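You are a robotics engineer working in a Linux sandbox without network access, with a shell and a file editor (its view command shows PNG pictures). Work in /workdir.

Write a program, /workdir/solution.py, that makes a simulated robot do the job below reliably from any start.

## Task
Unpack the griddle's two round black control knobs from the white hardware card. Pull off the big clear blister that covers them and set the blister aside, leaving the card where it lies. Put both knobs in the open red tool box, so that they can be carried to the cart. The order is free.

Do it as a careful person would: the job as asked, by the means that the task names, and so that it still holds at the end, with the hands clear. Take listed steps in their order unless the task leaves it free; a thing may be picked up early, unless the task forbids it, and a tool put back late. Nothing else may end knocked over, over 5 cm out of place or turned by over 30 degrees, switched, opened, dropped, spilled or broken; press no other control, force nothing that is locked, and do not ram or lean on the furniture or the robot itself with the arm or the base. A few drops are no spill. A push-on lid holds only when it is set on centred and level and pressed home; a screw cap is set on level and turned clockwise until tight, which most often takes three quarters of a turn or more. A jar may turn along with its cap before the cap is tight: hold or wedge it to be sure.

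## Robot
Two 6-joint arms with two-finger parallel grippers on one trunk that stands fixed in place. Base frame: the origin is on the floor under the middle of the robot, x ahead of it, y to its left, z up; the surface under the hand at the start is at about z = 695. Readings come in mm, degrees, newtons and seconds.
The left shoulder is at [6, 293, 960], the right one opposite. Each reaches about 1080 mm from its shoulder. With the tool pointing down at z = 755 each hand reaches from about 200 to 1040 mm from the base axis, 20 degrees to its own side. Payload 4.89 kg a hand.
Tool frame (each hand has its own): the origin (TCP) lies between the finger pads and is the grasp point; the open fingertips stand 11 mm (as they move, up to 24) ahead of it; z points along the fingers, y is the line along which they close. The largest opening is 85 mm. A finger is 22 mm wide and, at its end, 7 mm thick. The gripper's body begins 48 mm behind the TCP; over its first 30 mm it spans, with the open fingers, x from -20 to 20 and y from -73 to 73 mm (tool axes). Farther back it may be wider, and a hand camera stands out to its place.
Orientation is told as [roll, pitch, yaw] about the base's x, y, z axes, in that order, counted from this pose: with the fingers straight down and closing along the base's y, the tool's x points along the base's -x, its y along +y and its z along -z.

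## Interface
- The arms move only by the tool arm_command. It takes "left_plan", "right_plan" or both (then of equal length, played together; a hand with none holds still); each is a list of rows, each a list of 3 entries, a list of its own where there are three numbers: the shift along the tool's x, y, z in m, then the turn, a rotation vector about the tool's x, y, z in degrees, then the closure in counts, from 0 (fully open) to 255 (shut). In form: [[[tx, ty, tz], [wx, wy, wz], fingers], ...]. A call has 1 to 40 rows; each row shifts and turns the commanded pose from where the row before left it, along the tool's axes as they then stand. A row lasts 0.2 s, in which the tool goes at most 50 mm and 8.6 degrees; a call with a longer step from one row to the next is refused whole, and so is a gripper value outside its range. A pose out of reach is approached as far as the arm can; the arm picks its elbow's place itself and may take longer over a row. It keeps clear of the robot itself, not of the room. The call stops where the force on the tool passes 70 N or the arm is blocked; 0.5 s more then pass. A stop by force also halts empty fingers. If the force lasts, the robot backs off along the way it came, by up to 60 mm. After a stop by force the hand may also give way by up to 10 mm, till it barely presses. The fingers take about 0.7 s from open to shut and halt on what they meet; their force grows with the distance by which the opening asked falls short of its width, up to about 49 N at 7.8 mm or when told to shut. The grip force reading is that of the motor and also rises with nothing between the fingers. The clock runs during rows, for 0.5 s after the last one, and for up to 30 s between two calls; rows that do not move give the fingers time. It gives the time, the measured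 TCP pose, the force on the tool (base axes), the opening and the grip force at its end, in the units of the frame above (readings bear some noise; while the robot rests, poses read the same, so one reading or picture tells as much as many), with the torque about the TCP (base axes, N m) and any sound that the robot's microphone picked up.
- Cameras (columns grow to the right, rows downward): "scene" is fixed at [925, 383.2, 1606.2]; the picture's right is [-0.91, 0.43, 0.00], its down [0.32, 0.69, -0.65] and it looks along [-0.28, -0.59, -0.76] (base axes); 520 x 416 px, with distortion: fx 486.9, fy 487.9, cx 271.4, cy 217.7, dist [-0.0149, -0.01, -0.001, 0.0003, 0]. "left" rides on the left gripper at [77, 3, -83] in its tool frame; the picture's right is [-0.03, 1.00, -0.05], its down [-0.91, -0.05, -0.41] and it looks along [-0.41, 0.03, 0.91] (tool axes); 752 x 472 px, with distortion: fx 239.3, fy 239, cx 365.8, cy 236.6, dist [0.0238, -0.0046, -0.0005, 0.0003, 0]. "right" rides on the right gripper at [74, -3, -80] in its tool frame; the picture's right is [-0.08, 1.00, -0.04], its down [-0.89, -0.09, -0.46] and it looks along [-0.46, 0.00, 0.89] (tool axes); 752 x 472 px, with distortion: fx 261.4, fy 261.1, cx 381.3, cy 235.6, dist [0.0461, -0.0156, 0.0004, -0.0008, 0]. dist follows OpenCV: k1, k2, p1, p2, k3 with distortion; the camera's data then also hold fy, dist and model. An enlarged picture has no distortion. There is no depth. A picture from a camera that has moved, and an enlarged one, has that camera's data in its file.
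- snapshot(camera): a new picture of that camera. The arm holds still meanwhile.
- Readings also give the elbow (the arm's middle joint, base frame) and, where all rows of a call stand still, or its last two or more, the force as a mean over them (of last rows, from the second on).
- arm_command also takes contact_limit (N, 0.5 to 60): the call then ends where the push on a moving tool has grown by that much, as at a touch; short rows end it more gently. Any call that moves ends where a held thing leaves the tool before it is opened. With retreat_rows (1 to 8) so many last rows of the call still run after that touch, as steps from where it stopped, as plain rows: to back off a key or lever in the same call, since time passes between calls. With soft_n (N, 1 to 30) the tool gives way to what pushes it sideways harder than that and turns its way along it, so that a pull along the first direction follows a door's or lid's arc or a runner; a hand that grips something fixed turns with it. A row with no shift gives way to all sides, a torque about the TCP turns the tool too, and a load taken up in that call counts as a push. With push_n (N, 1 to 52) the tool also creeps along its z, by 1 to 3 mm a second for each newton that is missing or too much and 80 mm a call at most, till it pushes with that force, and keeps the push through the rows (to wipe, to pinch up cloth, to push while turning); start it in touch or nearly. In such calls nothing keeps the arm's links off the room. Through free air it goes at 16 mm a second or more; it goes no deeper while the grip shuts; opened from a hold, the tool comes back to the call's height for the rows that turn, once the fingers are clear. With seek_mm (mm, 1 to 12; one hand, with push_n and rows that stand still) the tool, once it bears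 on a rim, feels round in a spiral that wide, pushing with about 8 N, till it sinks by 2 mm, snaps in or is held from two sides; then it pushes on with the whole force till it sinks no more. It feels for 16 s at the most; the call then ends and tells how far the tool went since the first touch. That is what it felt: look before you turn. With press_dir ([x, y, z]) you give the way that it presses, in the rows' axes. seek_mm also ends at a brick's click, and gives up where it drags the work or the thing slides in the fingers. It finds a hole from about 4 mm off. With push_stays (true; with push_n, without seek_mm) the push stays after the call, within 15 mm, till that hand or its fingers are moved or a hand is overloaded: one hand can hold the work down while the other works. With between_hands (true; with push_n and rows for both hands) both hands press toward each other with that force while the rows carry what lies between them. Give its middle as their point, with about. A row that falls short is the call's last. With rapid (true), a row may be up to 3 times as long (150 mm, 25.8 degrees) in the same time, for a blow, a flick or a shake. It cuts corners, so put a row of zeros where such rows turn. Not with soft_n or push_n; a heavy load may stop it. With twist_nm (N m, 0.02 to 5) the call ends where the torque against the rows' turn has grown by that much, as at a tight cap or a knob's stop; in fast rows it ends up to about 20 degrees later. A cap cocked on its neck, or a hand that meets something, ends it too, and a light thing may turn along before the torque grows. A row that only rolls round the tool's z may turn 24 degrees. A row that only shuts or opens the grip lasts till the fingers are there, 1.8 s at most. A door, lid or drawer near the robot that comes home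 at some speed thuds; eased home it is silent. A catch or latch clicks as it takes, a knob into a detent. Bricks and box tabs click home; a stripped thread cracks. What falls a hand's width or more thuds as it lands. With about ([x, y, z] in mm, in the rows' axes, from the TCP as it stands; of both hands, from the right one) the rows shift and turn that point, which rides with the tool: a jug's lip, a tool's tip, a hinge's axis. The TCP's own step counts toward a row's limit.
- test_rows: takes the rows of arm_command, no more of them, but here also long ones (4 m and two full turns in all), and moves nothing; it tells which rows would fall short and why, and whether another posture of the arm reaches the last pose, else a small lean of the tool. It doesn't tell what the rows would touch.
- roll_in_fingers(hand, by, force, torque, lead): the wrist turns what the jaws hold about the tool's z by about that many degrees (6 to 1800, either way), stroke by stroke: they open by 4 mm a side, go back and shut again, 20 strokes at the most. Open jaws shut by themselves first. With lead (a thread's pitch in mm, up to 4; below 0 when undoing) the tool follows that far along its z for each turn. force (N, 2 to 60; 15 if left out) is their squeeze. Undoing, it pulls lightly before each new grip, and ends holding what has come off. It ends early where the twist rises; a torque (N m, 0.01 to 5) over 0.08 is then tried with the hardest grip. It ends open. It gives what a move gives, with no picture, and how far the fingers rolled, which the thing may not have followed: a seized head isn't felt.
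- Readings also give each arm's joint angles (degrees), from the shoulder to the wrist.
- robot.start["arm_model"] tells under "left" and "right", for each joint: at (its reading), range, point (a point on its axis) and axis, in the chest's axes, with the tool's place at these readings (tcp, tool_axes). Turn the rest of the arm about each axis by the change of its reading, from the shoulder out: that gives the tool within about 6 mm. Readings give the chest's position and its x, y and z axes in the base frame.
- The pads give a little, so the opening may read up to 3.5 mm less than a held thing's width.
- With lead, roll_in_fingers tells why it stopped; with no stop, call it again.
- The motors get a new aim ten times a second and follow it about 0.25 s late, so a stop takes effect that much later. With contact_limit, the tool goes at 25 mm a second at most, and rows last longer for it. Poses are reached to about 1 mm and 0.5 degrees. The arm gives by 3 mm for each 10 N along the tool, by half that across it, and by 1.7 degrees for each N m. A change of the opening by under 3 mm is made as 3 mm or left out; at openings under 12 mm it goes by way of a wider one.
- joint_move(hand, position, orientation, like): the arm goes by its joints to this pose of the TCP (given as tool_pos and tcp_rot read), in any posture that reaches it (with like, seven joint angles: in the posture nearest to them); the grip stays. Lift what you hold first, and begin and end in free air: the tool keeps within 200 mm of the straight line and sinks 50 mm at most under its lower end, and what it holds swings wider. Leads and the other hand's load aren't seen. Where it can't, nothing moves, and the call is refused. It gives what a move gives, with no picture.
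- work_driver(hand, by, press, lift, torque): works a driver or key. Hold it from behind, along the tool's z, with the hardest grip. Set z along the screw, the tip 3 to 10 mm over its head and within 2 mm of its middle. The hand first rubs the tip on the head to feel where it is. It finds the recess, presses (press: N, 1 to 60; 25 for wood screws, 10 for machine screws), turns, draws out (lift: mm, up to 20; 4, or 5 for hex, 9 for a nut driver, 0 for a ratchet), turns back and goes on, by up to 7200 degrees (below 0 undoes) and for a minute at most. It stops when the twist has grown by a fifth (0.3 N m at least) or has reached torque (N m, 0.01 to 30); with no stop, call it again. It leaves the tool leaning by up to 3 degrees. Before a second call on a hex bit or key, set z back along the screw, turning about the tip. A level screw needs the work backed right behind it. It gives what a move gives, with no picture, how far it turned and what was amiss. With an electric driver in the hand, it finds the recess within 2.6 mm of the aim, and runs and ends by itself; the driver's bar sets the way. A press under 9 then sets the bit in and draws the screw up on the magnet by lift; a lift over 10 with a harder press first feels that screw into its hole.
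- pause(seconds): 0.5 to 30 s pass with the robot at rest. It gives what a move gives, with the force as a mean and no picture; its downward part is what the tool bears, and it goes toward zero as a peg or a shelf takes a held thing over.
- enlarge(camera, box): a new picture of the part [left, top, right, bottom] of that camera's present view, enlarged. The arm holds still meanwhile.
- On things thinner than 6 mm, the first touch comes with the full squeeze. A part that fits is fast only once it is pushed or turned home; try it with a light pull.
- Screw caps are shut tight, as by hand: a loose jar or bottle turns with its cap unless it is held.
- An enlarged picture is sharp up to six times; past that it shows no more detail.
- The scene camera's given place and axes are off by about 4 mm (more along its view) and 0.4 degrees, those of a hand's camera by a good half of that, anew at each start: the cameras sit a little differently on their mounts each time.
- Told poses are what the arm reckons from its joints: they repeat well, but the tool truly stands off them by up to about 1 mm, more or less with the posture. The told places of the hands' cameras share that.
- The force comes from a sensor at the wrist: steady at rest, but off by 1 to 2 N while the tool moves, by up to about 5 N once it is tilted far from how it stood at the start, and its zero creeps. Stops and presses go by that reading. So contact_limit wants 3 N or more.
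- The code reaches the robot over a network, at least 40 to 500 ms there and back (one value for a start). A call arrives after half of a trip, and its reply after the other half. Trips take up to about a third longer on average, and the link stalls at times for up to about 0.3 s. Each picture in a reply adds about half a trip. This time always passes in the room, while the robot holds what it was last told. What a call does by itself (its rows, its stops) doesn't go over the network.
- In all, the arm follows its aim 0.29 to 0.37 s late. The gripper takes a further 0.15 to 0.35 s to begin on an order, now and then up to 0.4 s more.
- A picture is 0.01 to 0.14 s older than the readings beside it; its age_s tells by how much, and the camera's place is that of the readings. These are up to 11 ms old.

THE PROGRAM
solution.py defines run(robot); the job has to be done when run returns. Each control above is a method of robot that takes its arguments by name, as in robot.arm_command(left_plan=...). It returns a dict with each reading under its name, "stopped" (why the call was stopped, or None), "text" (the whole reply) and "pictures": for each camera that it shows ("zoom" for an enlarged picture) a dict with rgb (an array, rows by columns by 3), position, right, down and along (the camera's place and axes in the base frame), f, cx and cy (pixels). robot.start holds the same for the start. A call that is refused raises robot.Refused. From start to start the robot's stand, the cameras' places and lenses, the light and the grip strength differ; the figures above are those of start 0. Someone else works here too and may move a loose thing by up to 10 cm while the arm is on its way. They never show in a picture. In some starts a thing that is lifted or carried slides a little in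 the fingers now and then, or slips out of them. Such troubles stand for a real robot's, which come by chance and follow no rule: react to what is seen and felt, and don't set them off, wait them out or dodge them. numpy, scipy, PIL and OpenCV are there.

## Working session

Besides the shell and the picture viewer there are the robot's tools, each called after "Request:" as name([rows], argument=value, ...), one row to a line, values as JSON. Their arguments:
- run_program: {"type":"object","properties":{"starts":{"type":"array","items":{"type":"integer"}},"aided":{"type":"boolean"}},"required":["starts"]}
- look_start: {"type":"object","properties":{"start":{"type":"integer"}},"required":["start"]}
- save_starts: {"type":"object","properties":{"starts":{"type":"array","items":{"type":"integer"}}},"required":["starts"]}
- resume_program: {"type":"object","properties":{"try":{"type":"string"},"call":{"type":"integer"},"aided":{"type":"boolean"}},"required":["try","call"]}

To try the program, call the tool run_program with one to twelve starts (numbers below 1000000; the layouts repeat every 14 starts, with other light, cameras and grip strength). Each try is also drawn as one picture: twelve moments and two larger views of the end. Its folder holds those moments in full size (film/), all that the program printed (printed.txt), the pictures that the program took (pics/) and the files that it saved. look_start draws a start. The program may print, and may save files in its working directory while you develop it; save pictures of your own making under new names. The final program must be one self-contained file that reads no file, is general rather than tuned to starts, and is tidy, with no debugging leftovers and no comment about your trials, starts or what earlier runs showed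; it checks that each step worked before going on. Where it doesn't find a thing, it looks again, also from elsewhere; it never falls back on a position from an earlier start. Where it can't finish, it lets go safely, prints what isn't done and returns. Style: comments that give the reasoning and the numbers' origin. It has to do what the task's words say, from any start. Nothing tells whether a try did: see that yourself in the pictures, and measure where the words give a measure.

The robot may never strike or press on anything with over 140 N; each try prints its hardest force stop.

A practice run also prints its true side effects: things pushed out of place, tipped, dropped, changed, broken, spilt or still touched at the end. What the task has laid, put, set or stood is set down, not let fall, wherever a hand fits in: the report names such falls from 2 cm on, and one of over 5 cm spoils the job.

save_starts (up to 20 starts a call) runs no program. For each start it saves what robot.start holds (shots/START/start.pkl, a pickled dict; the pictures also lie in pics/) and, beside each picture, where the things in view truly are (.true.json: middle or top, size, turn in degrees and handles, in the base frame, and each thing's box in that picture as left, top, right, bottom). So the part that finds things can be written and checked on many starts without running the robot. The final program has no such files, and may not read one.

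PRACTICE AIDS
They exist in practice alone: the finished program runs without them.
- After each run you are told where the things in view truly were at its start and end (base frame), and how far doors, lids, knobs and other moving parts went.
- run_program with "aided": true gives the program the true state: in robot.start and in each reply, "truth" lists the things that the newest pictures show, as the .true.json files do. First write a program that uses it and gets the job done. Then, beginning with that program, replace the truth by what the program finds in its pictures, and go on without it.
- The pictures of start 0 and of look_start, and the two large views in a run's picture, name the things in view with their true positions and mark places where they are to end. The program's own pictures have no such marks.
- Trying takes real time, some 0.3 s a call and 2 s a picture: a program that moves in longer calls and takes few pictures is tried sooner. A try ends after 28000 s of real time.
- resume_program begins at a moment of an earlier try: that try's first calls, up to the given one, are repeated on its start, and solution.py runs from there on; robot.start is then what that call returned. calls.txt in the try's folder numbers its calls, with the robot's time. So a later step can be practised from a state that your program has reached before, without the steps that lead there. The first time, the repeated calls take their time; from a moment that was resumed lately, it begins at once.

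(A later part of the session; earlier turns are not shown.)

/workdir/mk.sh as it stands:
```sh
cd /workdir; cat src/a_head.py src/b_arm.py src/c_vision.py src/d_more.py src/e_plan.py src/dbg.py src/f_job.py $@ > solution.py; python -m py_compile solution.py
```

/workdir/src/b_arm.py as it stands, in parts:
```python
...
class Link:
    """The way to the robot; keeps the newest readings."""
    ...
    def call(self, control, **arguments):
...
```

Request:
run_program(starts=[20,15,28,29,30,31,32,33])

```text
start 20: the program ran to its end; ended at 242 s after 108 calls; force stops 0; side effects: none; picture: runs/016_start20/film.png
truly, at the start (base frame, mm): hardware card middle [440.0, 450.0, 777.0], turned -171.0 degrees; control knob middle [516.0, 414.0, 784.0], turned 180.0 degrees; tool box middle [761.0, 743.0, 829.0], turned -1.0 degrees; control knob middle [505.0, 481.0, 784.0], turned -167.0 degrees; dish soap middle [302.0, 728.0, 879.0], turned -176.0 degrees; left tool box latch middle [640.0, 616.0, 858.0], turned to 80.0 degrees (shut 0.0, open 80.0); cross screwdriver middle [595.0, 170.0, 777.0], turned 107.0 degrees; instruction sheet middle [412.0, 191.0, 763.0], its own corners [[520.0, 338.0, 763.0], [297.0, 333.0, 763.0], [304.0, 44.0, 762.0], [528.0, 50.0, 762.0]], 100% lying open; cotter pin blister middle [435.0, 515.0, 767.0], turned -171.0 degrees; shear pin blister middle [365.0, 504.0, 773.0], turned -171.0 degrees; sprung leg of the cotter pin middle [433.0, 515.0, 764.0], turned to -0.0 degrees (shut 0.0, open 12.0); cotter pin middle [435.0, 516.0, 764.0], turned 39.0 degrees; shear pin middle [367.0, 506.0, 769.0], turned 7.0 degrees; knob blister middle [511.0, 448.0, 786.0], turned -171.0 degrees
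truly, at the end (base frame, mm): hardware card middle [440.0, 452.0, 777.0], turned -171.0 degrees; control knob middle [743.0, 743.0, 787.0], turned 39.0 degrees; tool box middle [761.0, 743.0, 829.0], turned -1.0 degrees; control knob middle [634.0, 743.0, 787.0], turned 41.0 degrees; left tool box latch middle [640.0, 616.0, 858.0], turned to 80.0 degrees (shut 0.0, open 80.0); knob blister middle [414.0, 619.0, 785.0], turned -91.0 degrees; shear pin blister middle [365.0, 506.0, 773.0], turned -171.0 degrees; shear pin middle [367.0, 507.0, 769.0], turned 8.0 degrees; dish soap middle [302.0, 728.0, 879.0], turned -176.0 degrees; penlight battery middle [616.0, 402.0, 769.0], turned 113.0 degrees; tank hook middle [655.0, 476.0, 776.0], turned 124.0 degrees
truly, parts that move: left tool box latch turns from 0 (shut) to 80 (open) degrees: 80 at the start, 80 to 80 on the way, 80 at the end; sprung leg of the cotter pin turns from 0 (shut) to 12 (open) degrees: -0 at the start, -0 to -0 on the way, -0 at the end; tool box lid turns from 0 (shut) to 105 (open) degrees: 105 at the start, 105 to 105 on the way, 105 at the end; right tool box latch turns from 0 (shut) to 80 (open) degrees: 80 at the start, 80 to 80 on the way, 80 at the end
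Trying again: the load slipped out of the fingers.
Done: the blister lies aside and both knobs are in the tool box.

start 15: the program ran to its end; ended at 262 s after 96 calls; force stops 0; side effects: none; picture: runs/016_start15/film.png
truly, at the start (base frame, mm): hardware card middle [421.0, 482.0, 823.0], turned -172.0 degrees; control knob middle [500.0, 443.0, 830.0], turned -172.0 degrees; tool box middle [737.0, 782.0, 878.0], turned 6.0 degrees; control knob middle [491.0, 513.0, 830.0], turned -168.0 degrees; left tool box latch middle [638.0, 630.0, 908.0], turned to 80.0 degrees (shut 0.0, open 80.0); knob blister middle [495.0, 478.0, 832.0], turned -172.0 degrees; cotter pin blister middle [417.0, 550.0, 812.0], turned -172.0 degrees; cotter pin middle [417.0, 552.0, 809.0], turned 42.0 degrees; sprung leg of the cotter pin middle [415.0, 550.0, 809.0], turned to -0.0 degrees (shut 0.0, open 12.0); shear pin blister middle [343.0, 540.0, 818.0], turned -172.0 degrees; tank hook middle [633.0, 536.0, 823.0], turned 121.0 degrees; shear pin middle [345.0, 542.0, 814.0], turned 6.0 degrees; penlight battery middle [613.0, 421.0, 814.0], turned 106.0 degrees; penlight battery middle [669.0, 393.0, 814.0], turned 79.0 degrees; instruction sheet middle [402.0, 200.0, 807.0], its own corners [[505.0, 359.0, 807.0], [273.0, 339.0, 808.0], [299.0, 40.0, 807.0], [531.0, 60.0, 807.0]], 100% lying open
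truly, at the end (base frame, mm): hardware card middle [421.0, 483.0, 823.0], turned -172.0 degrees; control knob middle [711.0, 747.0, 833.0], turned 119.0 degrees; tool box middle [737.0, 782.0, 878.0], turned 6.0 degrees; control knob middle [624.0, 779.0, 833.0], turned 24.0 degrees; left tool box latch middle [638.0, 630.0, 908.0], turned to 80.0 degrees (shut 0.0, open 80.0); shear pin blister middle [343.0, 541.0, 818.0], turned -172.0 degrees; shear pin middle [345.0, 542.0, 814.0], turned 7.0 degrees; knob blister middle [392.0, 691.0, 831.0], turned -172.0 degrees; penlight battery middle [613.0, 421.0, 814.0], turned 106.0 degrees; tank hook middle [633.0, 536.0, 823.0], turned 121.0 degrees
truly, parts that move: left tool box latch turns from 0 (shut) to 80 (open) degrees: 80 at the start, 80 to 80 on the way, 80 at the end; sprung leg of the cotter pin turns from 0 (shut) to 12 (open) degrees: -0 at the start, -0 to -0 on the way, -0 at the end; tool box lid turns from 0 (shut) to 105 (open) degrees: 105 at the start, 105 to 105 on the way, 105 at the end; right tool box latch turns from 0 (shut) to 80 (open) degrees: 80 at the start, 80 to 80 on the way, 80 at the end
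Done: the blister lies aside and both knobs are in the tool box.

start 28: the program ran to its end; ended at 316 s after 145 calls; force stops 1, the hardest at 70 N; side effects: none; picture: runs/016_start28/film.png
truly, at the start (base frame, mm): hardware card middle [590.0, -81.0, 710.0], turned 138.0 degrees; control knob middle [608.0, -156.0, 715.0], turned 138.0 degrees; tool box middle [959.0, -199.0, 760.0], turned -46.0 degrees; control knob middle [650.0, -110.0, 715.0], turned 142.0 degrees; shear pin blister middle [585.0, 4.0, 705.0], turned 138.0 degrees; shear pin middle [588.0, 3.0, 701.0], turned -44.0 degrees; lid middle [714.0, -456.0, 784.0], turned 66.0 degrees; lid middle [711.0, -728.0, 945.0], turned 129.0 degrees; cotter pin blister middle [633.0, -40.0, 700.0], turned 138.0 degrees; sprung leg of the cotter pin middle [633.0, -39.0, 697.0], turned to -0.0 degrees (shut 0.0, open 12.0); cotter pin middle [634.0, -39.0, 697.0], turned -22.0 degrees; pliers middle [537.0, -427.0, 703.0], turned 32.0 degrees; spice jar middle [714.0, -456.0, 742.0], turned 66.0 degrees; cross screwdriver middle [453.0, -359.0, 709.0], turned 27.0 degrees; spanner middle [610.0, -449.0, 698.0], turned 50.0 degrees; torch middle [596.0, -548.0, 715.0], turned 19.0 degrees
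truly, at the end (base frame, mm): hardware card middle [592.0, -81.0, 710.0], turned 138.0 degrees; control knob middle [898.0, -127.0, 718.0], turned 41.0 degrees; tool box middle [959.0, -199.0, 760.0], turned -46.0 degrees; control knob middle [953.0, -190.0, 718.0], turned 89.0 degrees; lid middle [711.0, -728.0, 945.0], turned 129.0 degrees; pliers middle [537.0, -427.0, 703.0], turned 32.0 degrees; cross screwdriver middle [453.0, -359.0, 709.0], turned 27.0 degrees; lid middle [714.0, -456.0, 784.0], turned 66.0 degrees; torch middle [596.0, -548.0, 715.0], turned 19.0 degrees; spanner middle [610.0, -449.0, 698.0], turned 50.0 degrees
truly, parts that move: sprung leg of the cotter pin turns from 0 (shut) to 12 (open) degrees: -0 at the start, -0 to -0 on the way, -0 at the end; left tool box latch turns from 0 (shut) to 80 (open) degrees: 80 at the start, 80 to 80 on the way, 80 at the end; tool box lid turns from 0 (shut) to 105 (open) degrees: 105 at the start, 105 to 105 on the way, 105 at the end; right tool box latch turns from 0 (shut) to 80 (open) degrees: 80 at the start, 80 to 80 on the way, 80 at the end
Trying again: the right arm stopped on its way (stopped in row 5 (left hand): the force on the tool passed its limit at 70 N (the readings are from after the stop); the commanded pose is now the measured one).
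Done: the blister lies aside and both knobs are in the tool box.

start 29: the program ran to its end; ended at 247 s after 101 calls; force stops 0; side effects: none; picture: runs/016_start29/film.png
truly, at the start (base frame, mm): hardware card middle [421.0, 482.0, 823.0], turned -172.0 degrees; control knob middle [500.0, 443.0, 830.0], turned -172.0 degrees; tool box middle [737.0, 782.0, 878.0], turned 6.0 degrees; control knob middle [491.0, 513.0, 830.0], turned -168.0 degrees; knob blister middle [495.0, 478.0, 832.0], turned -172.0 degrees; shear pin blister middle [343.0, 540.0, 818.0], turned -172.0 degrees; instruction sheet middle [402.0, 200.0, 807.0], its own corners [[505.0, 359.0, 807.0], [273.0, 339.0, 808.0], [299.0, 40.0, 807.0], [531.0, 60.0, 807.0]], 100% lying open; cotter pin blister middle [417.0, 550.0, 812.0], turned -172.0 degrees; shear pin middle [345.0, 542.0, 814.0], turned 6.0 degrees; cotter pin middle [417.0, 552.0, 809.0], turned 42.0 degrees; sprung leg of the cotter pin middle [415.0, 550.0, 809.0], turned to -0.0 degrees (shut 0.0, open 12.0); left tool box latch middle [638.0, 630.0, 908.0], turned to 80.0 degrees (shut 0.0, open 80.0)
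truly, at the end (base frame, mm): hardware card middle [421.0, 482.0, 823.0], turned -172.0 degrees; control knob middle [622.0, 768.0, 833.0], turned -83.0 degrees; tool box middle [737.0, 782.0, 878.0], turned 6.0 degrees; control knob middle [740.0, 786.0, 833.0], turned 70.0 degrees; left tool box latch middle [638.0, 630.0, 908.0], turned to 80.0 degrees (shut 0.0, open 80.0); shear pin blister middle [343.0, 540.0, 818.0], turned -172.0 degrees; shear pin middle [345.0, 542.0, 814.0], turned 6.0 degrees; knob blister middle [393.0, 692.0, 831.0], turned -172.0 degrees; penlight battery middle [613.0, 421.0, 814.0], turned 106.0 degrees; tank hook middle [633.0, 536.0, 823.0], turned 121.0 degrees
truly, parts that move: sprung leg of the cotter pin turns from 0 (shut) to 12 (open) degrees: -0 at the start, -0 to -0 on the way, -0 at the end; left tool box latch turns from 0 (shut) to 80 (open) degrees: 80 at the start, 80 to 80 on the way, 80 at the end; tool box lid turns from 0 (shut) to 105 (open) degrees: 105 at the start, 105 to 105 on the way, 105 at the end; right tool box latch turns from 0 (shut) to 80 (open) degrees: 80 at the start, 80 to 80 on the way, 80 at the end
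Done: the blister lies aside and both knobs are in the tool box.

start 30: the program ran to its end; ended at 216 s after 98 calls; force stops 0; side effects: none; picture: runs/016_start30/film.png
truly, at the start (base frame, mm): hardware card middle [622.0, -17.0, 781.0], turned 139.0 degrees; control knob middle [643.0, -99.0, 788.0], turned 139.0 degrees; tool box middle [1044.0, -118.0, 828.0], turned -39.0 degrees; control knob middle [688.0, -48.0, 788.0], turned 143.0 degrees; salt mill middle [701.0, 228.0, 860.0], turned -51.0 degrees; shear pin blister middle [616.0, 75.0, 776.0], turned 139.0 degrees; shear pin middle [619.0, 75.0, 773.0], turned -43.0 degrees; cotter pin blister middle [669.0, 28.0, 771.0], turned 139.0 degrees; sprung leg of the cotter pin middle [668.0, 30.0, 768.0], turned to -0.0 degrees (shut 0.0, open 12.0); cotter pin middle [670.0, 29.0, 768.0], turned -18.0 degrees; knob blister middle [665.0, -73.0, 790.0], turned 139.0 degrees; cross screwdriver middle [518.0, -337.0, 783.0], turned 31.0 degrees; instruction sheet middle [406.0, -211.0, 766.0], its own corners [[589.0, -190.0, 766.0], [431.0, -29.0, 766.0], [223.0, -232.0, 766.0], [381.0, -393.0, 766.0]], 100% lying open; penlight battery middle [656.0, -313.0, 773.0], turned -24.0 degrees
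truly, at the end (base frame, mm): hardware card middle [624.0, -17.0, 781.0], turned 139.0 degrees; control knob middle [1003.0, -80.0, 790.0], turned -58.0 degrees; tool box middle [1044.0, -118.0, 828.0], turned -39.0 degrees; control knob middle [923.0, -36.0, 790.0], turned -24.0 degrees; cross screwdriver middle [518.0, -337.0, 783.0], turned 31.0 degrees; pliers middle [601.0, -451.0, 774.0], turned 70.0 degrees
truly, parts that move: sprung leg of the cotter pin turns from 0 (shut) to 12 (open) degrees: -0 at the start, -0 to -0 on the way, -0 at the end; left tool box latch turns from 0 (shut) to 80 (open) degrees: 80 at the start, 80 to 80 on the way, 80 at the end; right tool box latch turns from 0 (shut) to 80 (open) degrees: 80 at the start, 80 to 80 on the way, 80 at the end; tool box lid turns from 0 (shut) to 105 (open) degrees: 105 at the start, 105 to 105 on the way, 105 at the end
Done: the blister lies aside and both knobs are in the tool box.

start 31: the program ran to its end; ended at 227 s after 96 calls; force stops 0; side effects: none; picture: runs/016_start31/film.png
truly, at the start (base frame, mm): hardware card middle [637.0, -23.0, 806.0], turned 139.0 degrees; control knob middle [661.0, -111.0, 812.0], turned 153.0 degrees; tool box middle [1038.0, -144.0, 856.0], turned -42.0 degrees; control knob middle [717.0, -55.0, 812.0], turned 152.0 degrees; cross screwdriver middle [551.0, -360.0, 806.0], turned 24.0 degrees; salt mill middle [762.0, -458.0, 885.0], turned -65.0 degrees; penlight battery middle [662.0, -257.0, 797.0], turned 7.0 degrees; pliers middle [591.0, -425.0, 798.0], turned 26.0 degrees; spanner middle [656.0, -439.0, 793.0], turned 42.0 degrees; penlight battery middle [742.0, -269.0, 797.0], turned 6.0 degrees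; shelf screw middle [758.0, -348.0, 794.0], turned 115.0 degrees; shelf screw middle [787.0, -362.0, 794.0], turned 180.0 degrees; shelf screw middle [797.0, -336.0, 794.0], turned 60.0 degrees; left tool box latch middle [862.0, -162.0, 884.0], turned to 80.0 degrees (shut 0.0, open 80.0); knob blister middle [685.0, -83.0, 816.0], turned 139.0 degrees; instruction sheet middle [407.0, -198.0, 790.0], its own corners [[593.0, -198.0, 790.0], [454.0, -18.0, 790.0], [221.0, -198.0, 790.0], [361.0, -378.0, 790.0]], 100% lying open
truly, at the end (base frame, mm): hardware card middle [637.0, -23.0, 806.0], turned 139.0 degrees; control knob middle [950.0, -55.0, 815.0], turned 32.0 degrees; tool box middle [1038.0, -144.0, 856.0], turned -42.0 degrees; control knob middle [1005.0, -120.0, 815.0], turned -87.0 degrees; cross screwdriver middle [551.0, -360.0, 806.0], turned 24.0 degrees; pliers middle [591.0, -425.0, 798.0], turned 26.0 degrees; torch middle [650.0, -562.0, 812.0], turned 41.0 degrees
truly, parts that move: left tool box latch turns from 0 (shut) to 80 (open) degrees: 80 at the start, 80 to 80 on the way, 80 at the end; sprung leg of the cotter pin turns from 0 (shut) to 12 (open) degrees: -0 at the start, -0 to -0 on the way, -0 at the end; right tool box latch turns from 0 (shut) to 80 (open) degrees: 80 at the start, 80 to 80 on the way, 80 at the end; tool box lid turns from 0 (shut) to 105 (open) degrees: 105 at the start, 105 to 105 on the way, 105 at the end; right bench drawer slides from 0 (shut) to 348 (open) mm: 0 at the start, 0 to 0 on the way, 0 at the end
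Done: the blister lies aside and both knobs are in the tool box.

start 32: the program ran to its end; ended at 280 s after 117 calls; force stops 1, the hardest at 70 N; side effects: none; picture: runs/016_start32/film.png
truly, at the start (base frame, mm): hardware card middle [602.0, 36.0, 796.0], turned 136.0 degrees; control knob middle [619.0, -49.0, 802.0], turned 136.0 degrees; tool box middle [1011.0, 15.0, 850.0], turned -44.0 degrees; control knob middle [668.0, 1.0, 802.0], turned 140.0 degrees; salt mill middle [658.0, 338.0, 875.0], turned 1.0 degrees; knob blister middle [644.0, -24.0, 805.0], turned 136.0 degrees; cross screwdriver middle [535.0, -318.0, 796.0], turned 64.0 degrees; instruction sheet middle [394.0, -148.0, 780.0], its own corners [[576.0, -112.0, 780.0], [404.0, 37.0, 780.0], [211.0, -184.0, 780.0], [383.0, -334.0, 780.0]], 100% lying open; pliers middle [612.0, -303.0, 788.0], turned 62.0 degrees; penlight battery middle [702.0, -212.0, 787.0], turned 39.0 degrees; lid middle [785.0, 345.0, 880.0], turned 161.0 degrees; shear pin blister middle [601.0, 131.0, 791.0], turned 136.0 degrees
truly, at the end (base frame, mm): hardware card middle [602.0, 38.0, 796.0], turned 136.0 degrees; control knob middle [967.0, 16.0, 805.0], turned 168.0 degrees; tool box middle [1011.0, 15.0, 850.0], turned -44.0 degrees; control knob middle [929.0, 84.0, 805.0], turned -100.0 degrees; salt mill middle [658.0, 338.0, 875.0], turned 1.0 degrees; cross screwdriver middle [535.0, -318.0, 796.0], turned 64.0 degrees
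truly, parts that move: sprung leg of the cotter pin turns from 0 (shut) to 12 (open) degrees: -0 at the start, -0 to -0 on the way, -0 at the end; left tool box latch turns from 0 (shut) to 80 (open) degrees: 80 at the start, 80 to 80 on the way, 80 at the end; right tool box latch turns from 0 (shut) to 80 (open) degrees: 80 at the start, 80 to 80 on the way, 80 at the end; tool box lid turns from 0 (shut) to 105 (open) degrees: 105 at the start, 105 to 105 on the way, 105 at the end
Trying again: the right arm stopped on its way (stopped in row 6 (left hand): the force on the tool passed its limit at 70 N (the readings are from after the stop); the commanded pose is now the measured one).
Done: the blister lies aside and both knobs are in the tool box.

start 33: the program ran to its end; ended at 231 s after 97 calls; force stops 0; side effects: none; picture: runs/016_start33/film.png
truly, at the start (base frame, mm): hardware card middle [495.0, -435.0, 744.0], turned 89.0 degrees; control knob middle [448.0, -502.0, 749.0], turned 52.0 degrees; tool box middle [757.0, -735.0, 789.0], turned -85.0 degrees; control knob middle [514.0, -503.0, 749.0], turned 93.0 degrees; left tool box latch middle [624.0, -640.0, 815.0], turned to 80.0 degrees (shut 0.0, open 80.0); knob blister middle [481.0, -502.0, 752.0], turned 89.0 degrees; tank hook middle [533.0, -610.0, 742.0], turned 11.0 degrees; penlight battery middle [437.0, -684.0, 736.0], turned 46.0 degrees; cotter pin blister middle [558.0, -441.0, 734.0], turned 89.0 degrees; cotter pin middle [559.0, -441.0, 731.0], turned -72.0 degrees; sprung leg of the cotter pin middle [558.0, -439.0, 731.0], turned to -0.0 degrees (shut 0.0, open 12.0); shelf screw middle [455.0, -743.0, 734.0], turned 24.0 degrees; shelf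 screw middle [420.0, -730.0, 734.0], turned 79.0 degrees; penlight battery middle [352.0, -681.0, 736.0], turned -9.0 degrees; right tool box latch middle [644.0, -853.0, 815.0], turned to 80.0 degrees (shut 0.0, open 80.0); shelf screw middle [434.0, -756.0, 734.0], turned 144.0 degrees
truly, at the end (base frame, mm): hardware card middle [494.0, -437.0, 744.0], turned 89.0 degrees; control knob middle [749.0, -636.0, 752.0], turned -141.0 degrees; tool box middle [757.0, -735.0, 789.0], turned -85.0 degrees; control knob middle [757.0, -722.0, 752.0], turned -130.0 degrees; left tool box latch middle [624.0, -640.0, 815.0], turned to 80.0 degrees (shut 0.0, open 80.0); cotter pin blister middle [557.0, -443.0, 734.0], turned 89.0 degrees; cotter pin middle [558.0, -444.0, 731.0], turned -96.0 degrees; sprung leg of the cotter pin middle [557.0, -442.0, 731.0], turned to -0.0 degrees (shut 0.0, open 12.0); shear pin blister middle [558.0, -374.0, 739.0], turned 89.0 degrees; tank hook middle [533.0, -610.0, 742.0], turned 11.0 degrees; shear pin middle [558.0, -378.0, 735.0], turned -85.0 degrees; knob blister middle [657.0, -437.0, 751.0], turned 179.0 degrees; penlight battery middle [437.0, -684.0, 736.0], turned 46.0 degrees; penlight battery middle [352.0, -681.0, 736.0], turned -9.0 degrees
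truly, parts that move: left tool box latch turns from 0 (shut) to 80 (open) degrees: 80 at the start, 80 to 80 on the way, 80 at the end; sprung leg of the cotter pin turns from 0 (shut) to 12 (open) degrees: -0 at the start, -0 to -0 on the way, -0 at the end; right tool box latch turns from 0 (shut) to 80 (open) degrees: 80 at the start, 80 to 80 on the way, 80 at the end; tool box lid turns from 0 (shut) to 105 (open) degrees: 105 at the start, 105 to 105 on the way, 105 at the end; right bench drawer slides from 0 (shut) to 321 (open) mm: 0 at the start, 0 to 0 on the way, 0 at the end
Done: the blister lies aside and both knobs are in the tool box.
```

```bash
cd /workdir && cp solution.py backup_v3.py; for s in 28 32; do echo == $s; grep -n "passed its limit" runs/016_start$s/log.txt | cut -c1-10; awk '/^ASIDE/{f=1} f{print; n++} /passed its limit/{exit}' runs/016_start$s/log.txt | cut -c1-170; grep PULL runs/016_start$s/log.txt; done
```

```text
== 28
43:31 71.5
ASIDE [  -0. -150.   39.] -179.99999999999997 28.5
17 44.0 r 24 [628.5, -132.8, 977.9] [-0.1, 0.2, -132.2] F [0.3, 0.2, -0.1] w 85.1 0.0 
18 46.1 r 7 [628.4, -132.8, 867.3] [-0.1, 0.1, -132.2] F [0.0, -0.1, -0.1] w 85.1 0.0 
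19 50.5 l 18 [469.3, -100.3, 977.2] [0.1, -33.0, -42.3] F [0.7, 0.3, 0.9] w 40.3 0.1 
20 53.0 l 9 [539.6, -99.5, 771.9] [0.0, -33.0, -42.3] F [1.0, -0.4, 1.2] w 40.3 0.1 
21 53.0 snapshot {'camera': 'right'} pic 7
card Card(x=589.2044586362935, y=-80.94053099450392, z=696.3749959696715, yaw=137.70343396928232, length=209.34581136488083) [0.98, 0.98] 0.3642145336752445
22 54.9 l 5 [539.4, -99.5, 746.9] [0.1, -33.0, -42.3] F [0.8, -0.5, 1.3] w 40.3 0.1 
23 58.6 l 20 [539.3, -99.5, 720.4] [0.0, -33.0, -42.3] F [1.0, -0.3, 1.9] w 40.3 0.1 stopped in row 16 (left hand): TOUCH
TOUCH -0.41914569577966176
24 59.8 l 2 [539.2, -99.5, 719.9] [0.1, -33.4, -42.3] F [-0.6, 1.1, 15.2] w 40.9 1.4 
STUDY Card(x=589.1005069917178, y=-81.24895650738651, z=695.9511294528403, yaw=137.75084559623335, length=209.73422651032456) 1.0 [-0.5 -1.2 -1.3  0.1  0.  -0. ]
25 61.9 r 6 [628.3, -132.8, 812.4] [-0.1, 0.2, -132.2] F [0.1, 0.1, 0.0] w 85.1 0.2 
26 61.9 snapshot {'camera': 'right'} pic 8
card Card(x=589.2308954312879, y=-80.77440181029091, z=695.9511117062306, yaw=137.76549392221062, length=209.73420980434773) [0.98, 0.98] 0.52589660705797
27 64.0 r 6 [628.2, -131.9, 767.7] [-0.1, 0.1, -132.2] F [0.0, -0.1, -0.1] w 85.1 0.0 
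28 66.9 r 11 [628.4, -132.1, 736.5] [0.0, 0.2, -132.2] F [-0.2, 0.0, -0.3] w 85.1 0.0 
29 68.9 r 1 [628.8, -132.8, 737.5] [0.2, 0.2, -132.2] F [2.7, -1.3, 1.3] w 67.1 31.8 
30 69.9 r 1 [628.7, -132.8, 737.5] [0.2, 0.2, -132.2] F [2.3, -1.4, 1.5] w 67.1 31.6 
31 71.5 r 9 [628.9, -132.1, 743.1] [0.1, 1.1, -132.1] F [-1.7, -1.1, 8.3] w 67.1 31.2 heard: pop | stops so far: 1, the hardest at 70 N | stopped in row 5 (left hand): th
PULL right 90 0 0
PULL right 90 0 0
== 32
42:30 68.6
ASIDE [  -0. -170.   39.] -190.00000000000006 28.0
17 42.8 r 25 [643.9, -25.4, 952.7] [-0.2, 0.0, -134.3] F [0.3, -0.3, 0.2] w 85.1 0.0 
18 46.9 l 16 [476.1, 16.4, 1060.1] [0.0, -33.1, -44.4] F [2.8, -0.2, 0.0] w 46.4 0.1 
19 49.5 l 9 [547.0, 16.4, 855.6] [-0.1, -33.2, -44.4] F [2.4, 0.0, 0.5] w 46.4 0.1 
20 49.5 snapshot {'camera': 'right'} pic 7
card Card(x=602.228438245409, y=35.82165807126765, z=780.5470116424121, yaw=135.6019837135969, length=234.13168726943465) [0.98, 0.98] 0.405440827703084
21 51.7 l 5 [546.7, 16.8, 830.6] [-0.1, -33.2, -44.4] F [2.8, 0.3, 0.4] w 46.4 0.0 
22 55.5 l 20 [546.7, 16.8, 805.5] [0.0, -33.2, -44.4] F [3.3, -0.7, 1.7] w 46.4 0.4 stopped in row 15 (left hand): TOUCH
TOUCH 0.8642994885141206
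23 56.7 l 2 [546.7, 16.9, 804.7] [0.0, -33.6, -44.5] F [1.3, 0.2, 15.0] w 46.7 1.6 
STUDY Card(x=602.4124739349747, y=35.519224872131005, z=781.4112335643464, yaw=135.6074064032612, length=233.36834849614297) 1.0 [ 2.   0.4  0.2 -0.   0.  -0. ]
24 58.9 r 6 [643.4, -25.0, 898.7] [-0.2, 0.0, -134.2] F [0.1, -0.1, 0.5] w 85.1 0.1 
25 58.9 snapshot {'camera': 'right'} pic 8
card Card(x=602.6184538095068, y=35.74530695528034, z=781.4111363593186, yaw=135.71977359427825, length=233.36826383749985) [0.97, 0.97] 0.5691366526136722
26 61.3 r 6 [643.0, -24.8, 853.7] [-0.2, 0.0, -134.2] F [0.3, 0.1, 0.2] w 85.1 0.0 
27 64.4 r 11 [643.2, -24.7, 823.0] [-0.2, 0.0, -134.3] F [-0.3, -0.1, -0.1] w 85.1 0.1 
28 65.8 r 1 [643.1, -24.9, 823.5] [-0.1, 0.0, -134.3] F [0.1, -0.4, 2.2] w 75.2 28.2 
29 66.9 r 1 [643.1, -24.9, 823.5] [-0.1, 0.0, -134.3] F [0.1, 0.0, 2.3] w 75.2 27.9 
30 68.6 r 9 [643.2, -24.9, 826.2] [0.2, 0.1, -134.2] F [0.2, 0.3, -0.1] w 75.2 28.0 heard: pop | stops so far: 1, the hardest at 70 N | stopped in row 6 (left hand): the 
PULL right 90 0 0
```

```bash
cd /workdir && sed -n 43,125p runs/016_start28/log.txt | grep -v "^card\|snapshot" | cut -c1-190; ls runs/016_start28; grep -h "heard: pop" runs/01[46]_start*/log.txt | cut -c1-130
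```

```text
31 71.5 r 9 [628.9, -132.1, 743.1] [0.1, 1.1, -132.1] F [-1.7, -1.1, 8.3] w 67.1 31.2 heard: pop | stops so far: 1, the hardest at 70 N | stopped in row 5 (left hand): the force on the tool 
32 72.4 r 1 [629.0, -132.2, 743.0] [0.0, 1.2, -132.1] F [-1.5, -0.1, 7.7] w 67.1 31.9 stops so far: 1, the hardest at 70 N
33 73.3 r 1 [629.0, -132.2, 743.0] [0.0, 1.2, -132.1] F [-1.5, -0.2, 7.8] w 67.1 31.5 stops so far: 1, the hardest at 70 N
34 74.6 r 3 [629.3, -132.8, 741.3] [0.1, 0.9, -132.0] F [0.4, -0.2, -0.3] w 67.1 31.7 stops so far: 1, the hardest at 70 N | stopped in row 3 (right hand): TOUCH
35 75.5 r 1 [628.4, -133.0, 741.2] [0.3, 0.1, -132.5] F [0.2, 0.3, -0.4] w 67.1 31.6 stops so far: 1, the hardest at 70 N
36 76.9 r 1 [628.4, -132.8, 741.3] [0.8, 0.3, -132.5] F [0.1, 0.0, -0.3] w 81.2 0.0 stops so far: 1, the hardest at 70 N
37 79.5 r 9 [627.4, -132.2, 801.1] [0.8, 0.3, -132.5] F [0.2, 0.1, -0.4] w 81.2 0.1 stops so far: 1, the hardest at 70 N
38 82.2 l 10 [538.3, -99.6, 787.3] [0.0, -33.5, -42.5] F [0.9, -0.3, 0.6] w 40.3 0.1 stops so far: 1, the hardest at 70 N
39 84.6 l 8 [467.6, -98.6, 922.6] [0.0, -33.6, -42.5] F [1.4, 0.1, 0.5] w 40.3 0.1 stops so far: 1, the hardest at 70 N
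40 88.9 l 18 [443.9, 490.1, 1098.2] [-0.5, -0.2, -0.2] F [0.3, -0.7, 0.2] w 40.3 0.0 stops so far: 1, the hardest at 70 N
41 91.3 r 8 [628.4, -129.6, 975.6] [0.3, 0.1, -132.5] F [0.4, 0.0, -0.6] w 85.1 0.0 stops so far: 1, the hardest at 70 N
42 96.8 r 24 [775.6, 32.3, 993.6] [-0.7, 0.2, 22.9] F [-0.4, -0.3, -0.5] w 85.1 0.1 stops so far: 1, the hardest at 70 N
44 101.1 r 17 [574.9, -52.1, 975.0] [0.6, 0.5, 120.1] F [-0.1, 0.4, -0.2] w 85.1 0.1 stops so far: 1, the hardest at 70 N
45 103.2 r 7 [574.4, -53.5, 860.3] [0.6, 0.6, 120.0] F [0.3, 0.2, -0.3] w 85.1 0.0 stops so far: 1, the hardest at 70 N
47 105.1 r 5 [574.5, -53.5, 864.7] [0.6, 0.6, 120.0] F [0.0, 0.2, -0.6] w 85.1 0.0 stops so far: 1, the hardest at 70 N
48 111.7 r 29 [595.6, -107.3, 910.5] [-0.1, -0.8, -80.0] F [0.0, 0.2, -0.4] w 85.1 0.0 stops so far: 1, the hardest at 70 N
50 116.0 r 17 [619.0, -67.7, 964.3] [-0.5, 0.4, 19.9] F [-0.2, -0.1, -0.5] w 85.1 0.0 stops so far: 1, the hardest at 70 N
BLISTER None 0.3781655728816986 None
52 119.0 r 5 [618.2, -67.4, 963.4] [-0.5, 0.4, 19.8] F [-0.1, -0.1, -0.3] w 85.1 0.1 stops so far: 1, the hardest at 70 N
54 123.3 r 17 [595.8, -108.9, 909.9] [-0.5, -0.8, -79.9] F [0.1, 0.2, -0.3] w 85.1 0.0 stops so far: 1, the hardest at 70 N
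56 130.2 r 30 [574.9, -53.9, 865.4] [0.5, 0.5, 120.1] F [0.1, -0.1, -0.1] w 85.1 0.0 stops so far: 1, the hardest at 70 N
57 131.9 r 5 [574.9, -54.1, 860.5] [0.5, 0.5, 120.1] F [0.4, -0.1, -0.1] w 85.1 0.0 stops so far: 1, the hardest at 70 N
STUDY Card(x=590.2248401041948, y=-81.49046884130101, z=696.7990063964756, yaw=137.68260786297594, length=209.08181077998134) 1.0 [-0.5 -1.2 -1.1  0.1  0.  -0. ]
60 134.6 r 7 [574.8, -52.3, 976.6] [0.5, 0.5, 120.1] F [-0.3, -0.1, -0.4] w 85.1 0.1 stops so far: 1, the hardest at 70 N
61 138.1 r 14 [864.0, -223.8, 1076.6] [-0.4, 0.7, 43.8] F [0.0, 0.2, -0.4] w 85.1 0.0 stops so far: 1, the hardest at 70 N
box Box(x=959.3692915655142, y=-198.99994142930743, z=695.7989293935277, yaw=44.089529436867004, width=185.59494576844514, length=388.508516606781, height=121.03986640357766) [0.88, 0.88] 0.
STUDY Box(x=959.5167236692671, y=-199.46694254634798, z=695.3085728808617, yaw=44.170892639899954, width=185.61397733947774, length=388.4436680194925, height=121.10202324771922) [0.870629370
PULL right 90 0 0
64 146.1 r 11 [783.5, 25.5, 994.0] [-1.0, 0.4, 22.3] F [0.2, -0.4, -0.5] w 85.1 0.1 stops so far: 1, the hardest at 70 N
ASIDE [   0. -150.   39.] -180.0 28.5
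66 152.1 r 24 [629.0, -130.8, 977.5] [0.3, -0.5, -132.3] F [0.5, 0.3, -0.2] w 85.1 0.1 stops so far: 1, the hardest at 70 N
67 154.3 r 7 [628.8, -132.4, 867.4] [0.3, -0.6, -132.3] F [-0.1, 0.4, -0.3] w 85.1 0.1 stops so far: 1, the hardest at 70 N
68 158.6 l 18 [467.9, -98.6, 983.4] [0.0, -33.3, -42.5] F [0.7, -0.1, 1.2] w 40.3 0.0 stops so far: 1, the hardest at 70 N
69 161.2 l 9 [539.8, -101.1, 779.5] [0.0, -33.4, -42.5] F [0.3, 0.0, 1.4] w 40.3 0.0 stops so far: 1, the hardest at 70 N
71 163.1 l 5 [540.0, -100.4, 754.3] [0.0, -33.4, -42.5] F [0.8, -0.2, 1.4] w 40.3 0.1 stops so far: 1, the hardest at 70 N
72 167.6 l 20 [539.8, -100.2, 720.4] [0.0, -33.4, -42.5] F [1.1, -0.6, 3.1] w 40.3 0.0 stops so far: 1, the hardest at 70 N | stopped in row 20 (left hand): TOUCH
TOUCH -0.8469117135267652
73 168.8 l 2 [539.8, -100.3, 719.8] [0.0, -33.8, -42.5] F [-1.2, 0.9, 15.2] w 40.9 1.1 stops so far: 1, the hardest at 70 N
STUDY Card(x=590.211254891234, y=-81.45879831038025, z=695.9479941107471, yaw=137.7185353053185, length=209.76284754852497) 1.0 [-0.5 -1.3 -1.2  0.1  0.  -0. ]
74 170.8 r 6 [628.5, -133.2, 811.9] [0.3, -0.5, -132.3] F [-0.1, 0.2, -0.1] w 85.1 0.0 stops so far: 1, the hardest at 70 N
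76 172.9 r 6 [628.9, -133.2, 766.9] [0.3, -0.6, -132.3] F [0.1, -0.1, -0.1] w 85.1 0.0 stops so far: 1, the hardest at 70 N
77 175.9 r 11 [628.7, -133.4, 736.1] [0.3, -0.5, -132.3] F [0.0, 0.1, 0.3] w 85.1 0.1 stops so far: 1, the hardest at 70 N
78 177.4 r 1 [629.0, -133.7, 736.6] [0.4, -0.5, -132.3] F [0.6, -0.4, 0.0] w 67.1 36.0 stops so far: 1, the hardest at 70 N
79 178.4 r 1 [629.0, -133.7, 736.6] [0.4, -0.5, -132.3] F [0.4, -0.3, -0.1] w 67.1 36.3 stops so far: 1, the hardest at 70 N
80 180.9 r 9 [628.5, -133.2, 754.5] [0.4, -0.5, -132.3] F [0.1, 0.1, -0.5] w 67.1 36.9 stops so far: 1, the hardest at 70 N
81 181.9 r 1 [628.5, -133.2, 754.4] [0.4, -0.5, -132.3] F [0.2, 0.2, -0.5] w 67.1 36.1 stops so far: 1, the hardest at 70 N
82 184.2 r 8 [628.8, -132.9, 796.3] [0.4, -0.5, -132.3] F [0.0, 0.3, -0.6] w 67.1 36.4 stops so far: 1, the hardest at 70 N
83 185.8 l 4 [540.7, -99.9, 731.3] [0.0, -33.4, -42.5] F [0.8, 0.0, 0.8] w 40.3 0.1 stops so far: 1, the hardest at 70 N
84 187.7 l 6 [540.9, -99.9, 771.4] [0.0, -33.3, -42.5] F [0.9, -0.4, 0.8] w 40.3 0.1 stops so far: 1, the hardest at 70 N
85 190.1 l 8 [471.1, -99.7, 916.0] [0.0, -33.4, -42.5] F [1.1, 0.1, 0.9] w 40.3 0.1 stops so far: 1, the hardest at 70 N
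86 194.4 l 18 [445.6, 488.4, 1094.3] [-0.1, 0.0, -0.4] F [0.2, -0.6, 0.5] w 40.3 0.0 stops so far: 1, the hardest at 70 N
87 198.4 r 16 [590.5, -80.2, 795.5] [-0.4, -0.4, -42.3] F [-0.2, -0.3, -0.1] w 67.1 36.8 stops so far: 1, the hardest at 70 N
88 201.1 r 10 [690.2, 31.0, 794.3] [-0.4, -0.4, -42.4] F [-0.4, -0.1, -0.3] w 67.1 36.4 stops so far: 1, the hardest at 70 N
89 203.7 r 9 [690.0, 29.8, 749.8] [-0.4, -0.4, -42.4] F [0.2, -0.2, -0.3] w 67.1 36.8 stops so far: 1, the hardest at 70 N
90 206.4 r 18 [690.0, 30.1, 734.3] [-0.4, -0.3, -42.4] F [-0.7, -0.4, 1.3] w 67.1 36.7 stops so far: 1, the hardest at 70 N | stopped in row 11 (right hand): TOUCH
91 207.4 r 1 [690.0, 30.1, 734.3] [-0.4, -0.4, -42.4] F [0.0, -0.1, 0.5] w 67.1 36.9 stops so far: 1, the hardest at 70 N
SETDOWN -25.647982259380342
92 208.9 r 1 [690.0, 30.1, 734.3] [-0.4, -0.4, -42.4] F [-0.1, -0.3, 0.2] w 85.1 0.1 stops so far: 1, the hardest at 70 N
93 211.8 r 11 [690.6, 29.6, 824.9] [-0.4, -0.4, -42.4] F [-0.3, -0.1, -0.6] w 85.1 0.0 stops so far: 1, the hardest at 70 N
94 213.6 r 5 [690.5, 29.7, 865.9] [-0.4, -0.4, -42.4] F [0.1, -0.1, -0.4] w 85.1 0.1 stops so far: 1, the hardest at 70 N
95 216.8 r 12 [660.1, -126.2, 896.3] [0.0, 0.1, 14.6] F [0.1, 0.0, -0.6] w 85.1 0.1 stops so far: 1, the hardest at 70 N
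knobs [[607.7, -157.2, 695.9], [649.7, -110.7, 695.9]] [(0.9355369372512831, 0.658581018447876), (0.9231445317100853, 0.8375144004821777)]
DOWN right 10 [ 4.3 94.8 28. ] [-12, 22]
PICK [ 607.7 -157.2  695.9] [69.  8. 11. 67. 56.]
calls.txt
film
film.png
log.txt
pics
pics.pkl
printed.txt
solution.py
33 78.4 l 9 [510.6, 447.4, 822.2] [0.0, 0.2, -81.3] F [-1.3, -0.2, -0.4] w 73.3 19.2 heard: pop
30 65.8 r 9 [634.0, -64.8, 766.5] [0.0, 0.3, -132.7] F [-0.4, -0.2, -0.2] w 71.5 33.9 heard: pop
30 73.4 r 9 [625.0, -20.6, 837.1] [0.1, -0.1, 42.1] F [0.5, -0.2, 0.0] w 77.1 14.1 heard: pop
30 66.1 l 9 [549.7, 476.7, 843.1] [0.1, 0.0, -78.7] F [0.3, -0.2, -0.6] w 76.3 23.8 heard: pop
31 66.5 r 9 [610.4, -47.3, 764.1] [-0.1, 0.0, 38.3] F [0.2, 0.0, -0.2] w 70.0 19.6 heard: pop
31 83.1 r 9 [628.6, -43.1, 751.2] [0.1, 0.2, -128.9] F [-0.2, -0.3, -0.3] w 67.2 21.9 heard: pop
31 71.6 l 9 [531.8, 425.9, 863.9] [-0.4, 0.0, -102.4] F [-0.6, -0.3, -0.4] w 78.4 12.7 heard: pop
28 74.5 l 1 [532.7, 447.9, 824.1] [0.2, 0.2, -92.6] F [-0.6, -0.9, 0.4] w 79.2 37.9 heard: pop
30 86.1 l 9 [494.8, 478.0, 867.7] [0.1, 19.9, -82.2] F [1.8, -0.7, 0.2] w 77.1 35.2 heard: pop
31 71.7 l 9 [511.5, 447.6, 821.3] [0.1, 0.0, -81.4] F [-1.0, -0.2, -0.4] w 73.6 19.5 heard: pop
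31 71.5 r 9 [628.9, -132.1, 743.1] [0.1, 1.1, -132.1] F [-1.7, -1.1, 8.3] w 67.1 31.2 heard: pop | stops so far: 1, the hardest at
30 77.8 l 9 [496.2, 477.4, 866.9] [0.0, 19.9, -82.1] F [-0.6, -0.7, -0.9] w 77.8 16.1 heard: pop
31 67.7 r 9 [665.1, -75.3, 824.7] [0.0, -0.1, -130.9] F [0.5, -0.2, -0.2] w 73.6 28.3 heard: pop
31 74.1 r 9 [685.2, -84.5, 850.8] [0.1, 0.1, -130.4] F [-0.2, -0.5, 0.2] w 79.9 24.0 heard: pop
30 68.6 r 9 [643.2, -24.9, 826.2] [0.2, 0.1, -134.2] F [0.2, 0.3, -0.1] w 75.2 28.0 heard: pop | stops so far: 1, the hardest at 7
30 74.0 r 9 [482.1, -502.8, 789.2] [-0.1, 0.1, 179.4] F [0.5, -0.4, 0.1] w 71.3 27.6 heard: pop
```

```bash
cd /workdir && sed -n 42,85p runs/016_start32/log.txt | grep -v "^card\|snapshot" | cut -c1-190; sed -n 28,34p runs/016_start32/calls.txt | cut -c1-300
```

```text
30 68.6 r 9 [643.2, -24.9, 826.2] [0.2, 0.1, -134.2] F [0.2, 0.3, -0.1] w 75.2 28.0 heard: pop | stops so far: 1, the hardest at 70 N | stopped in row 6 (left hand): the force on the tool pa
31 69.7 r 1 [643.6, -24.9, 825.6] [0.2, 0.1, -134.2] F [-0.2, 0.3, 0.0] w 75.2 27.5 stops so far: 1, the hardest at 70 N
32 70.8 r 1 [643.6, -24.9, 825.6] [0.2, 0.1, -134.2] F [-0.3, 0.2, -0.1] w 75.2 27.7 stops so far: 1, the hardest at 70 N
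33 72.0 r 2 [643.4, -24.8, 825.1] [0.2, 0.2, -134.2] F [0.7, 0.3, 0.8] w 75.2 28.1 stops so far: 1, the hardest at 70 N | stopped in row 2 (right hand): TOUCH
34 73.0 r 1 [643.4, -24.8, 825.2] [0.2, 0.1, -134.2] F [0.4, 0.4, 0.4] w 75.2 27.7 stops so far: 1, the hardest at 70 N
35 74.5 r 1 [643.4, -24.8, 825.2] [0.2, 0.1, -134.2] F [0.5, 0.5, 0.2] w 85.1 0.2 stops so far: 1, the hardest at 70 N
36 77.2 r 9 [643.3, -24.9, 884.6] [0.2, 0.2, -134.2] F [0.0, 0.1, -0.1] w 85.1 0.1 stops so far: 1, the hardest at 70 N
37 80.0 l 10 [545.7, 17.3, 872.5] [-0.2, -33.8, -44.4] F [2.3, -0.7, -0.5] w 46.4 0.0 stops so far: 1, the hardest at 70 N
38 82.7 l 9 [474.4, 19.2, 1068.2] [-0.2, -33.8, -44.4] F [2.5, -0.4, -0.6] w 46.4 0.0 stops so far: 1, the hardest at 70 N
39 86.8 l 16 [442.0, 491.1, 1184.6] [-0.4, -0.4, -0.1] F [-0.2, -0.7, -0.1] w 46.4 0.1 stops so far: 1, the hardest at 70 N
40 88.8 r 6 [642.7, -24.3, 951.0] [0.2, 0.2, -134.2] F [0.2, 0.2, -0.2] w 85.1 0.0 stops so far: 1, the hardest at 70 N
41 94.7 r 25 [684.6, 123.8, 1079.8] [-0.3, 0.3, 32.6] F [0.3, -0.3, -0.1] w 85.1 0.1 stops so far: 1, the hardest at 70 N
43 99.3 r 17 [581.7, 59.7, 951.2] [0.0, 0.2, 128.9] F [0.4, 0.2, 0.4] w 85.1 0.0 stops so far: 1, the hardest at 70 N
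44 101.1 r 5 [581.4, 59.8, 946.9] [0.0, 0.2, 128.9] F [0.3, 0.1, -0.1] w 85.1 0.1 stops so far: 1, the hardest at 70 N
46 103.3 r 5 [581.5, 59.9, 951.4] [0.0, 0.2, 128.9] F [0.6, 0.1, -0.4] w 85.1 0.1 stops so far: 1, the hardest at 70 N
47 110.2 r 30 [611.8, 7.4, 997.5] [-0.2, 0.0, -70.8] F [0.0, 0.2, -0.5] w 85.1 0.2 stops so far: 1, the hardest at 70 N
49 114.7 r 17 [629.1, 50.5, 1052.0] [-0.3, -0.1, 29.0] F [0.2, -0.3, -0.3] w 85.1 0.1 stops so far: 1, the hardest at 70 N
BLISTER Blister(foot=array([648.4, -28.8, 785.7]), yaw=225.71977359427825, tilt=array([-9.3, -9.5, -0.2])) 0.41251200437545776 None
51 118.5 r 8 [633.8, -14.4, 952.1] [-13.6, 0.1, 45.4] F [0.7, -0.6, 0.1] w 85.1 0.1 stops so far: 1, the hardest at 70 N
52 120.5 r 6 [634.0, -14.4, 868.8] [-13.6, 0.1, 45.4] F [0.3, -0.6, -0.2] w 85.1 0.1 stops so far: 1, the hardest at 70 N
53 124.8 r 17 [642.5, -22.6, 820.9] [-13.5, 0.1, 45.4] F [0.2, -0.6, 0.4] w 85.1 0.0 stops so far: 1, the hardest at 70 N
54 127.1 r 1 [642.6, -22.6, 821.2] [-13.6, 0.1, 45.4] F [-0.2, -0.4, 0.4] w 80.0 48.9 stops so far: 1, the hardest at 70 N
55 128.2 r 1 [642.6, -22.6, 821.2] [-13.6, 0.1, 45.4] F [0.1, -0.4, 0.5] w 80.0 49.1 stops so far: 1, the hardest at 70 N
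56 130.7 r 8 [633.8, -14.7, 868.9] [-13.5, 0.1, 45.4] F [0.6, -0.6, -0.4] w 80.0 48.6 stops so far: 1, the hardest at 70 N
57 135.3 r 19 [602.1, 36.7, 881.5] [-0.3, 0.1, -54.5] F [0.5, -0.2, -0.2] w 80.0 49.2 stops so far: 1, the hardest at 70 N
58 138.4 r 11 [720.0, 157.3, 881.2] [0.1, 0.0, -54.5] F [0.1, -0.2, -0.3] w 80.0 49.2 stops so far: 1, the hardest at 70 N
59 141.1 r 9 [720.7, 157.5, 835.6] [0.1, 0.0, -54.5] F [0.5, 0.1, -0.2] w 80.0 49.0 stops so far: 1, the hardest at 70 N
60 143.3 r 18 [720.3, 157.3, 826.5] [0.1, 0.0, -54.5] F [0.0, 0.3, 1.8] w 80.0 49.1 stops so far: 1, the hardest at 70 N | stopped in row 8 (right hand): TOUCH
61 144.4 r 1 [720.3, 157.3, 826.5] [0.1, 0.0, -54.5] F [0.3, 0.2, 0.6] w 80.0 49.3 stops so far: 1, the hardest at 70 N
SETDOWN -18.91113635931856
62 145.8 r 1 [720.3, 157.3, 826.6] [0.1, 0.0, -54.5] F [0.3, 0.3, 0.1] w 85.1 0.1 stops so far: 1, the hardest at 70 N
63 148.9 r 11 [720.6, 157.7, 910.6] [0.1, 0.0, -54.5] F [0.3, -0.1, -0.4] w 85.1 0.0 stops so far: 1, the hardest at 70 N
64 150.8 r 5 [720.8, 157.7, 951.5] [0.1, 0.0, -54.5] F [0.1, -0.3, 0.0] w 85.1 0.1 stops so far: 1, the hardest at 70 N
65 154.4 r 14 [671.7, -11.5, 982.6] [0.0, 0.2, 22.9] F [0.3, 0.4, -0.6] w 85.1 0.0 stops so far: 1, the hardest at 70 N
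knobs [[619.0, -49.1, 781.4], [667.0, 0.4, 781.4]] [(0.9471751021731925, 0.5634079575538635), (0.9273218679102536, 0.8900935649871826)]
DOWN left 30 [-26.9  37.6  28. ] [13, None]
67 157.8 r 6 [671.8, -11.3, 1062.5] [0.0, 0.2, 22.9] F [0.0, -0.3, -0.3] w 85.1 0.0 stops so far: 1, the hardest at 70 N
68 162.1 r 17 [444.3, -486.5, 1185.5] [-0.1, 0.3, 0.0] F [0.0, 0.4, -0.4] w 85.1 0.1 stops so far: 1, the hardest at 70 N
PICK [619.  -49.1 781.4] [109.  17.  12.  64.  84.]
28 65.8 s arm_command
29 66.9 s arm_command
30 68.6 s arm_command
31 69.7 s arm_command
32 70.8 s arm_command
33 72.0 s arm_command
34 73.0 s arm_command
```

```bash
cd /workdir && cat > src/x_pull.py <<'E'

def run(robot):
    L=Link(robot);R=L.readings
    def show(t,r): print(t,'R',R['right_tool_pos'][2],R['right_wrist_force'],'L',R['left_tool_pos'][2],R['left_tcp_rot'][1],R['left_wrist_force'],R['left_grip_width'],'pop' in r.get('text',''),r.get('stopped'),[(t['centre'][2],t['tilt']) for t in r.get('truth') or [] if t['name'] in('hardware card','knob blister')])
    show(0,R)
    c=round(255*(1-(.322*209.73-4)/85.3))
    for k in range(12):
        r=L.call('arm_command',right_plan=[[[0,0,-.001],[0,0,0],c]]);show(k+1,r)
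E
sh mk.sh src/x_pull.py
```

```text
(no output)
```

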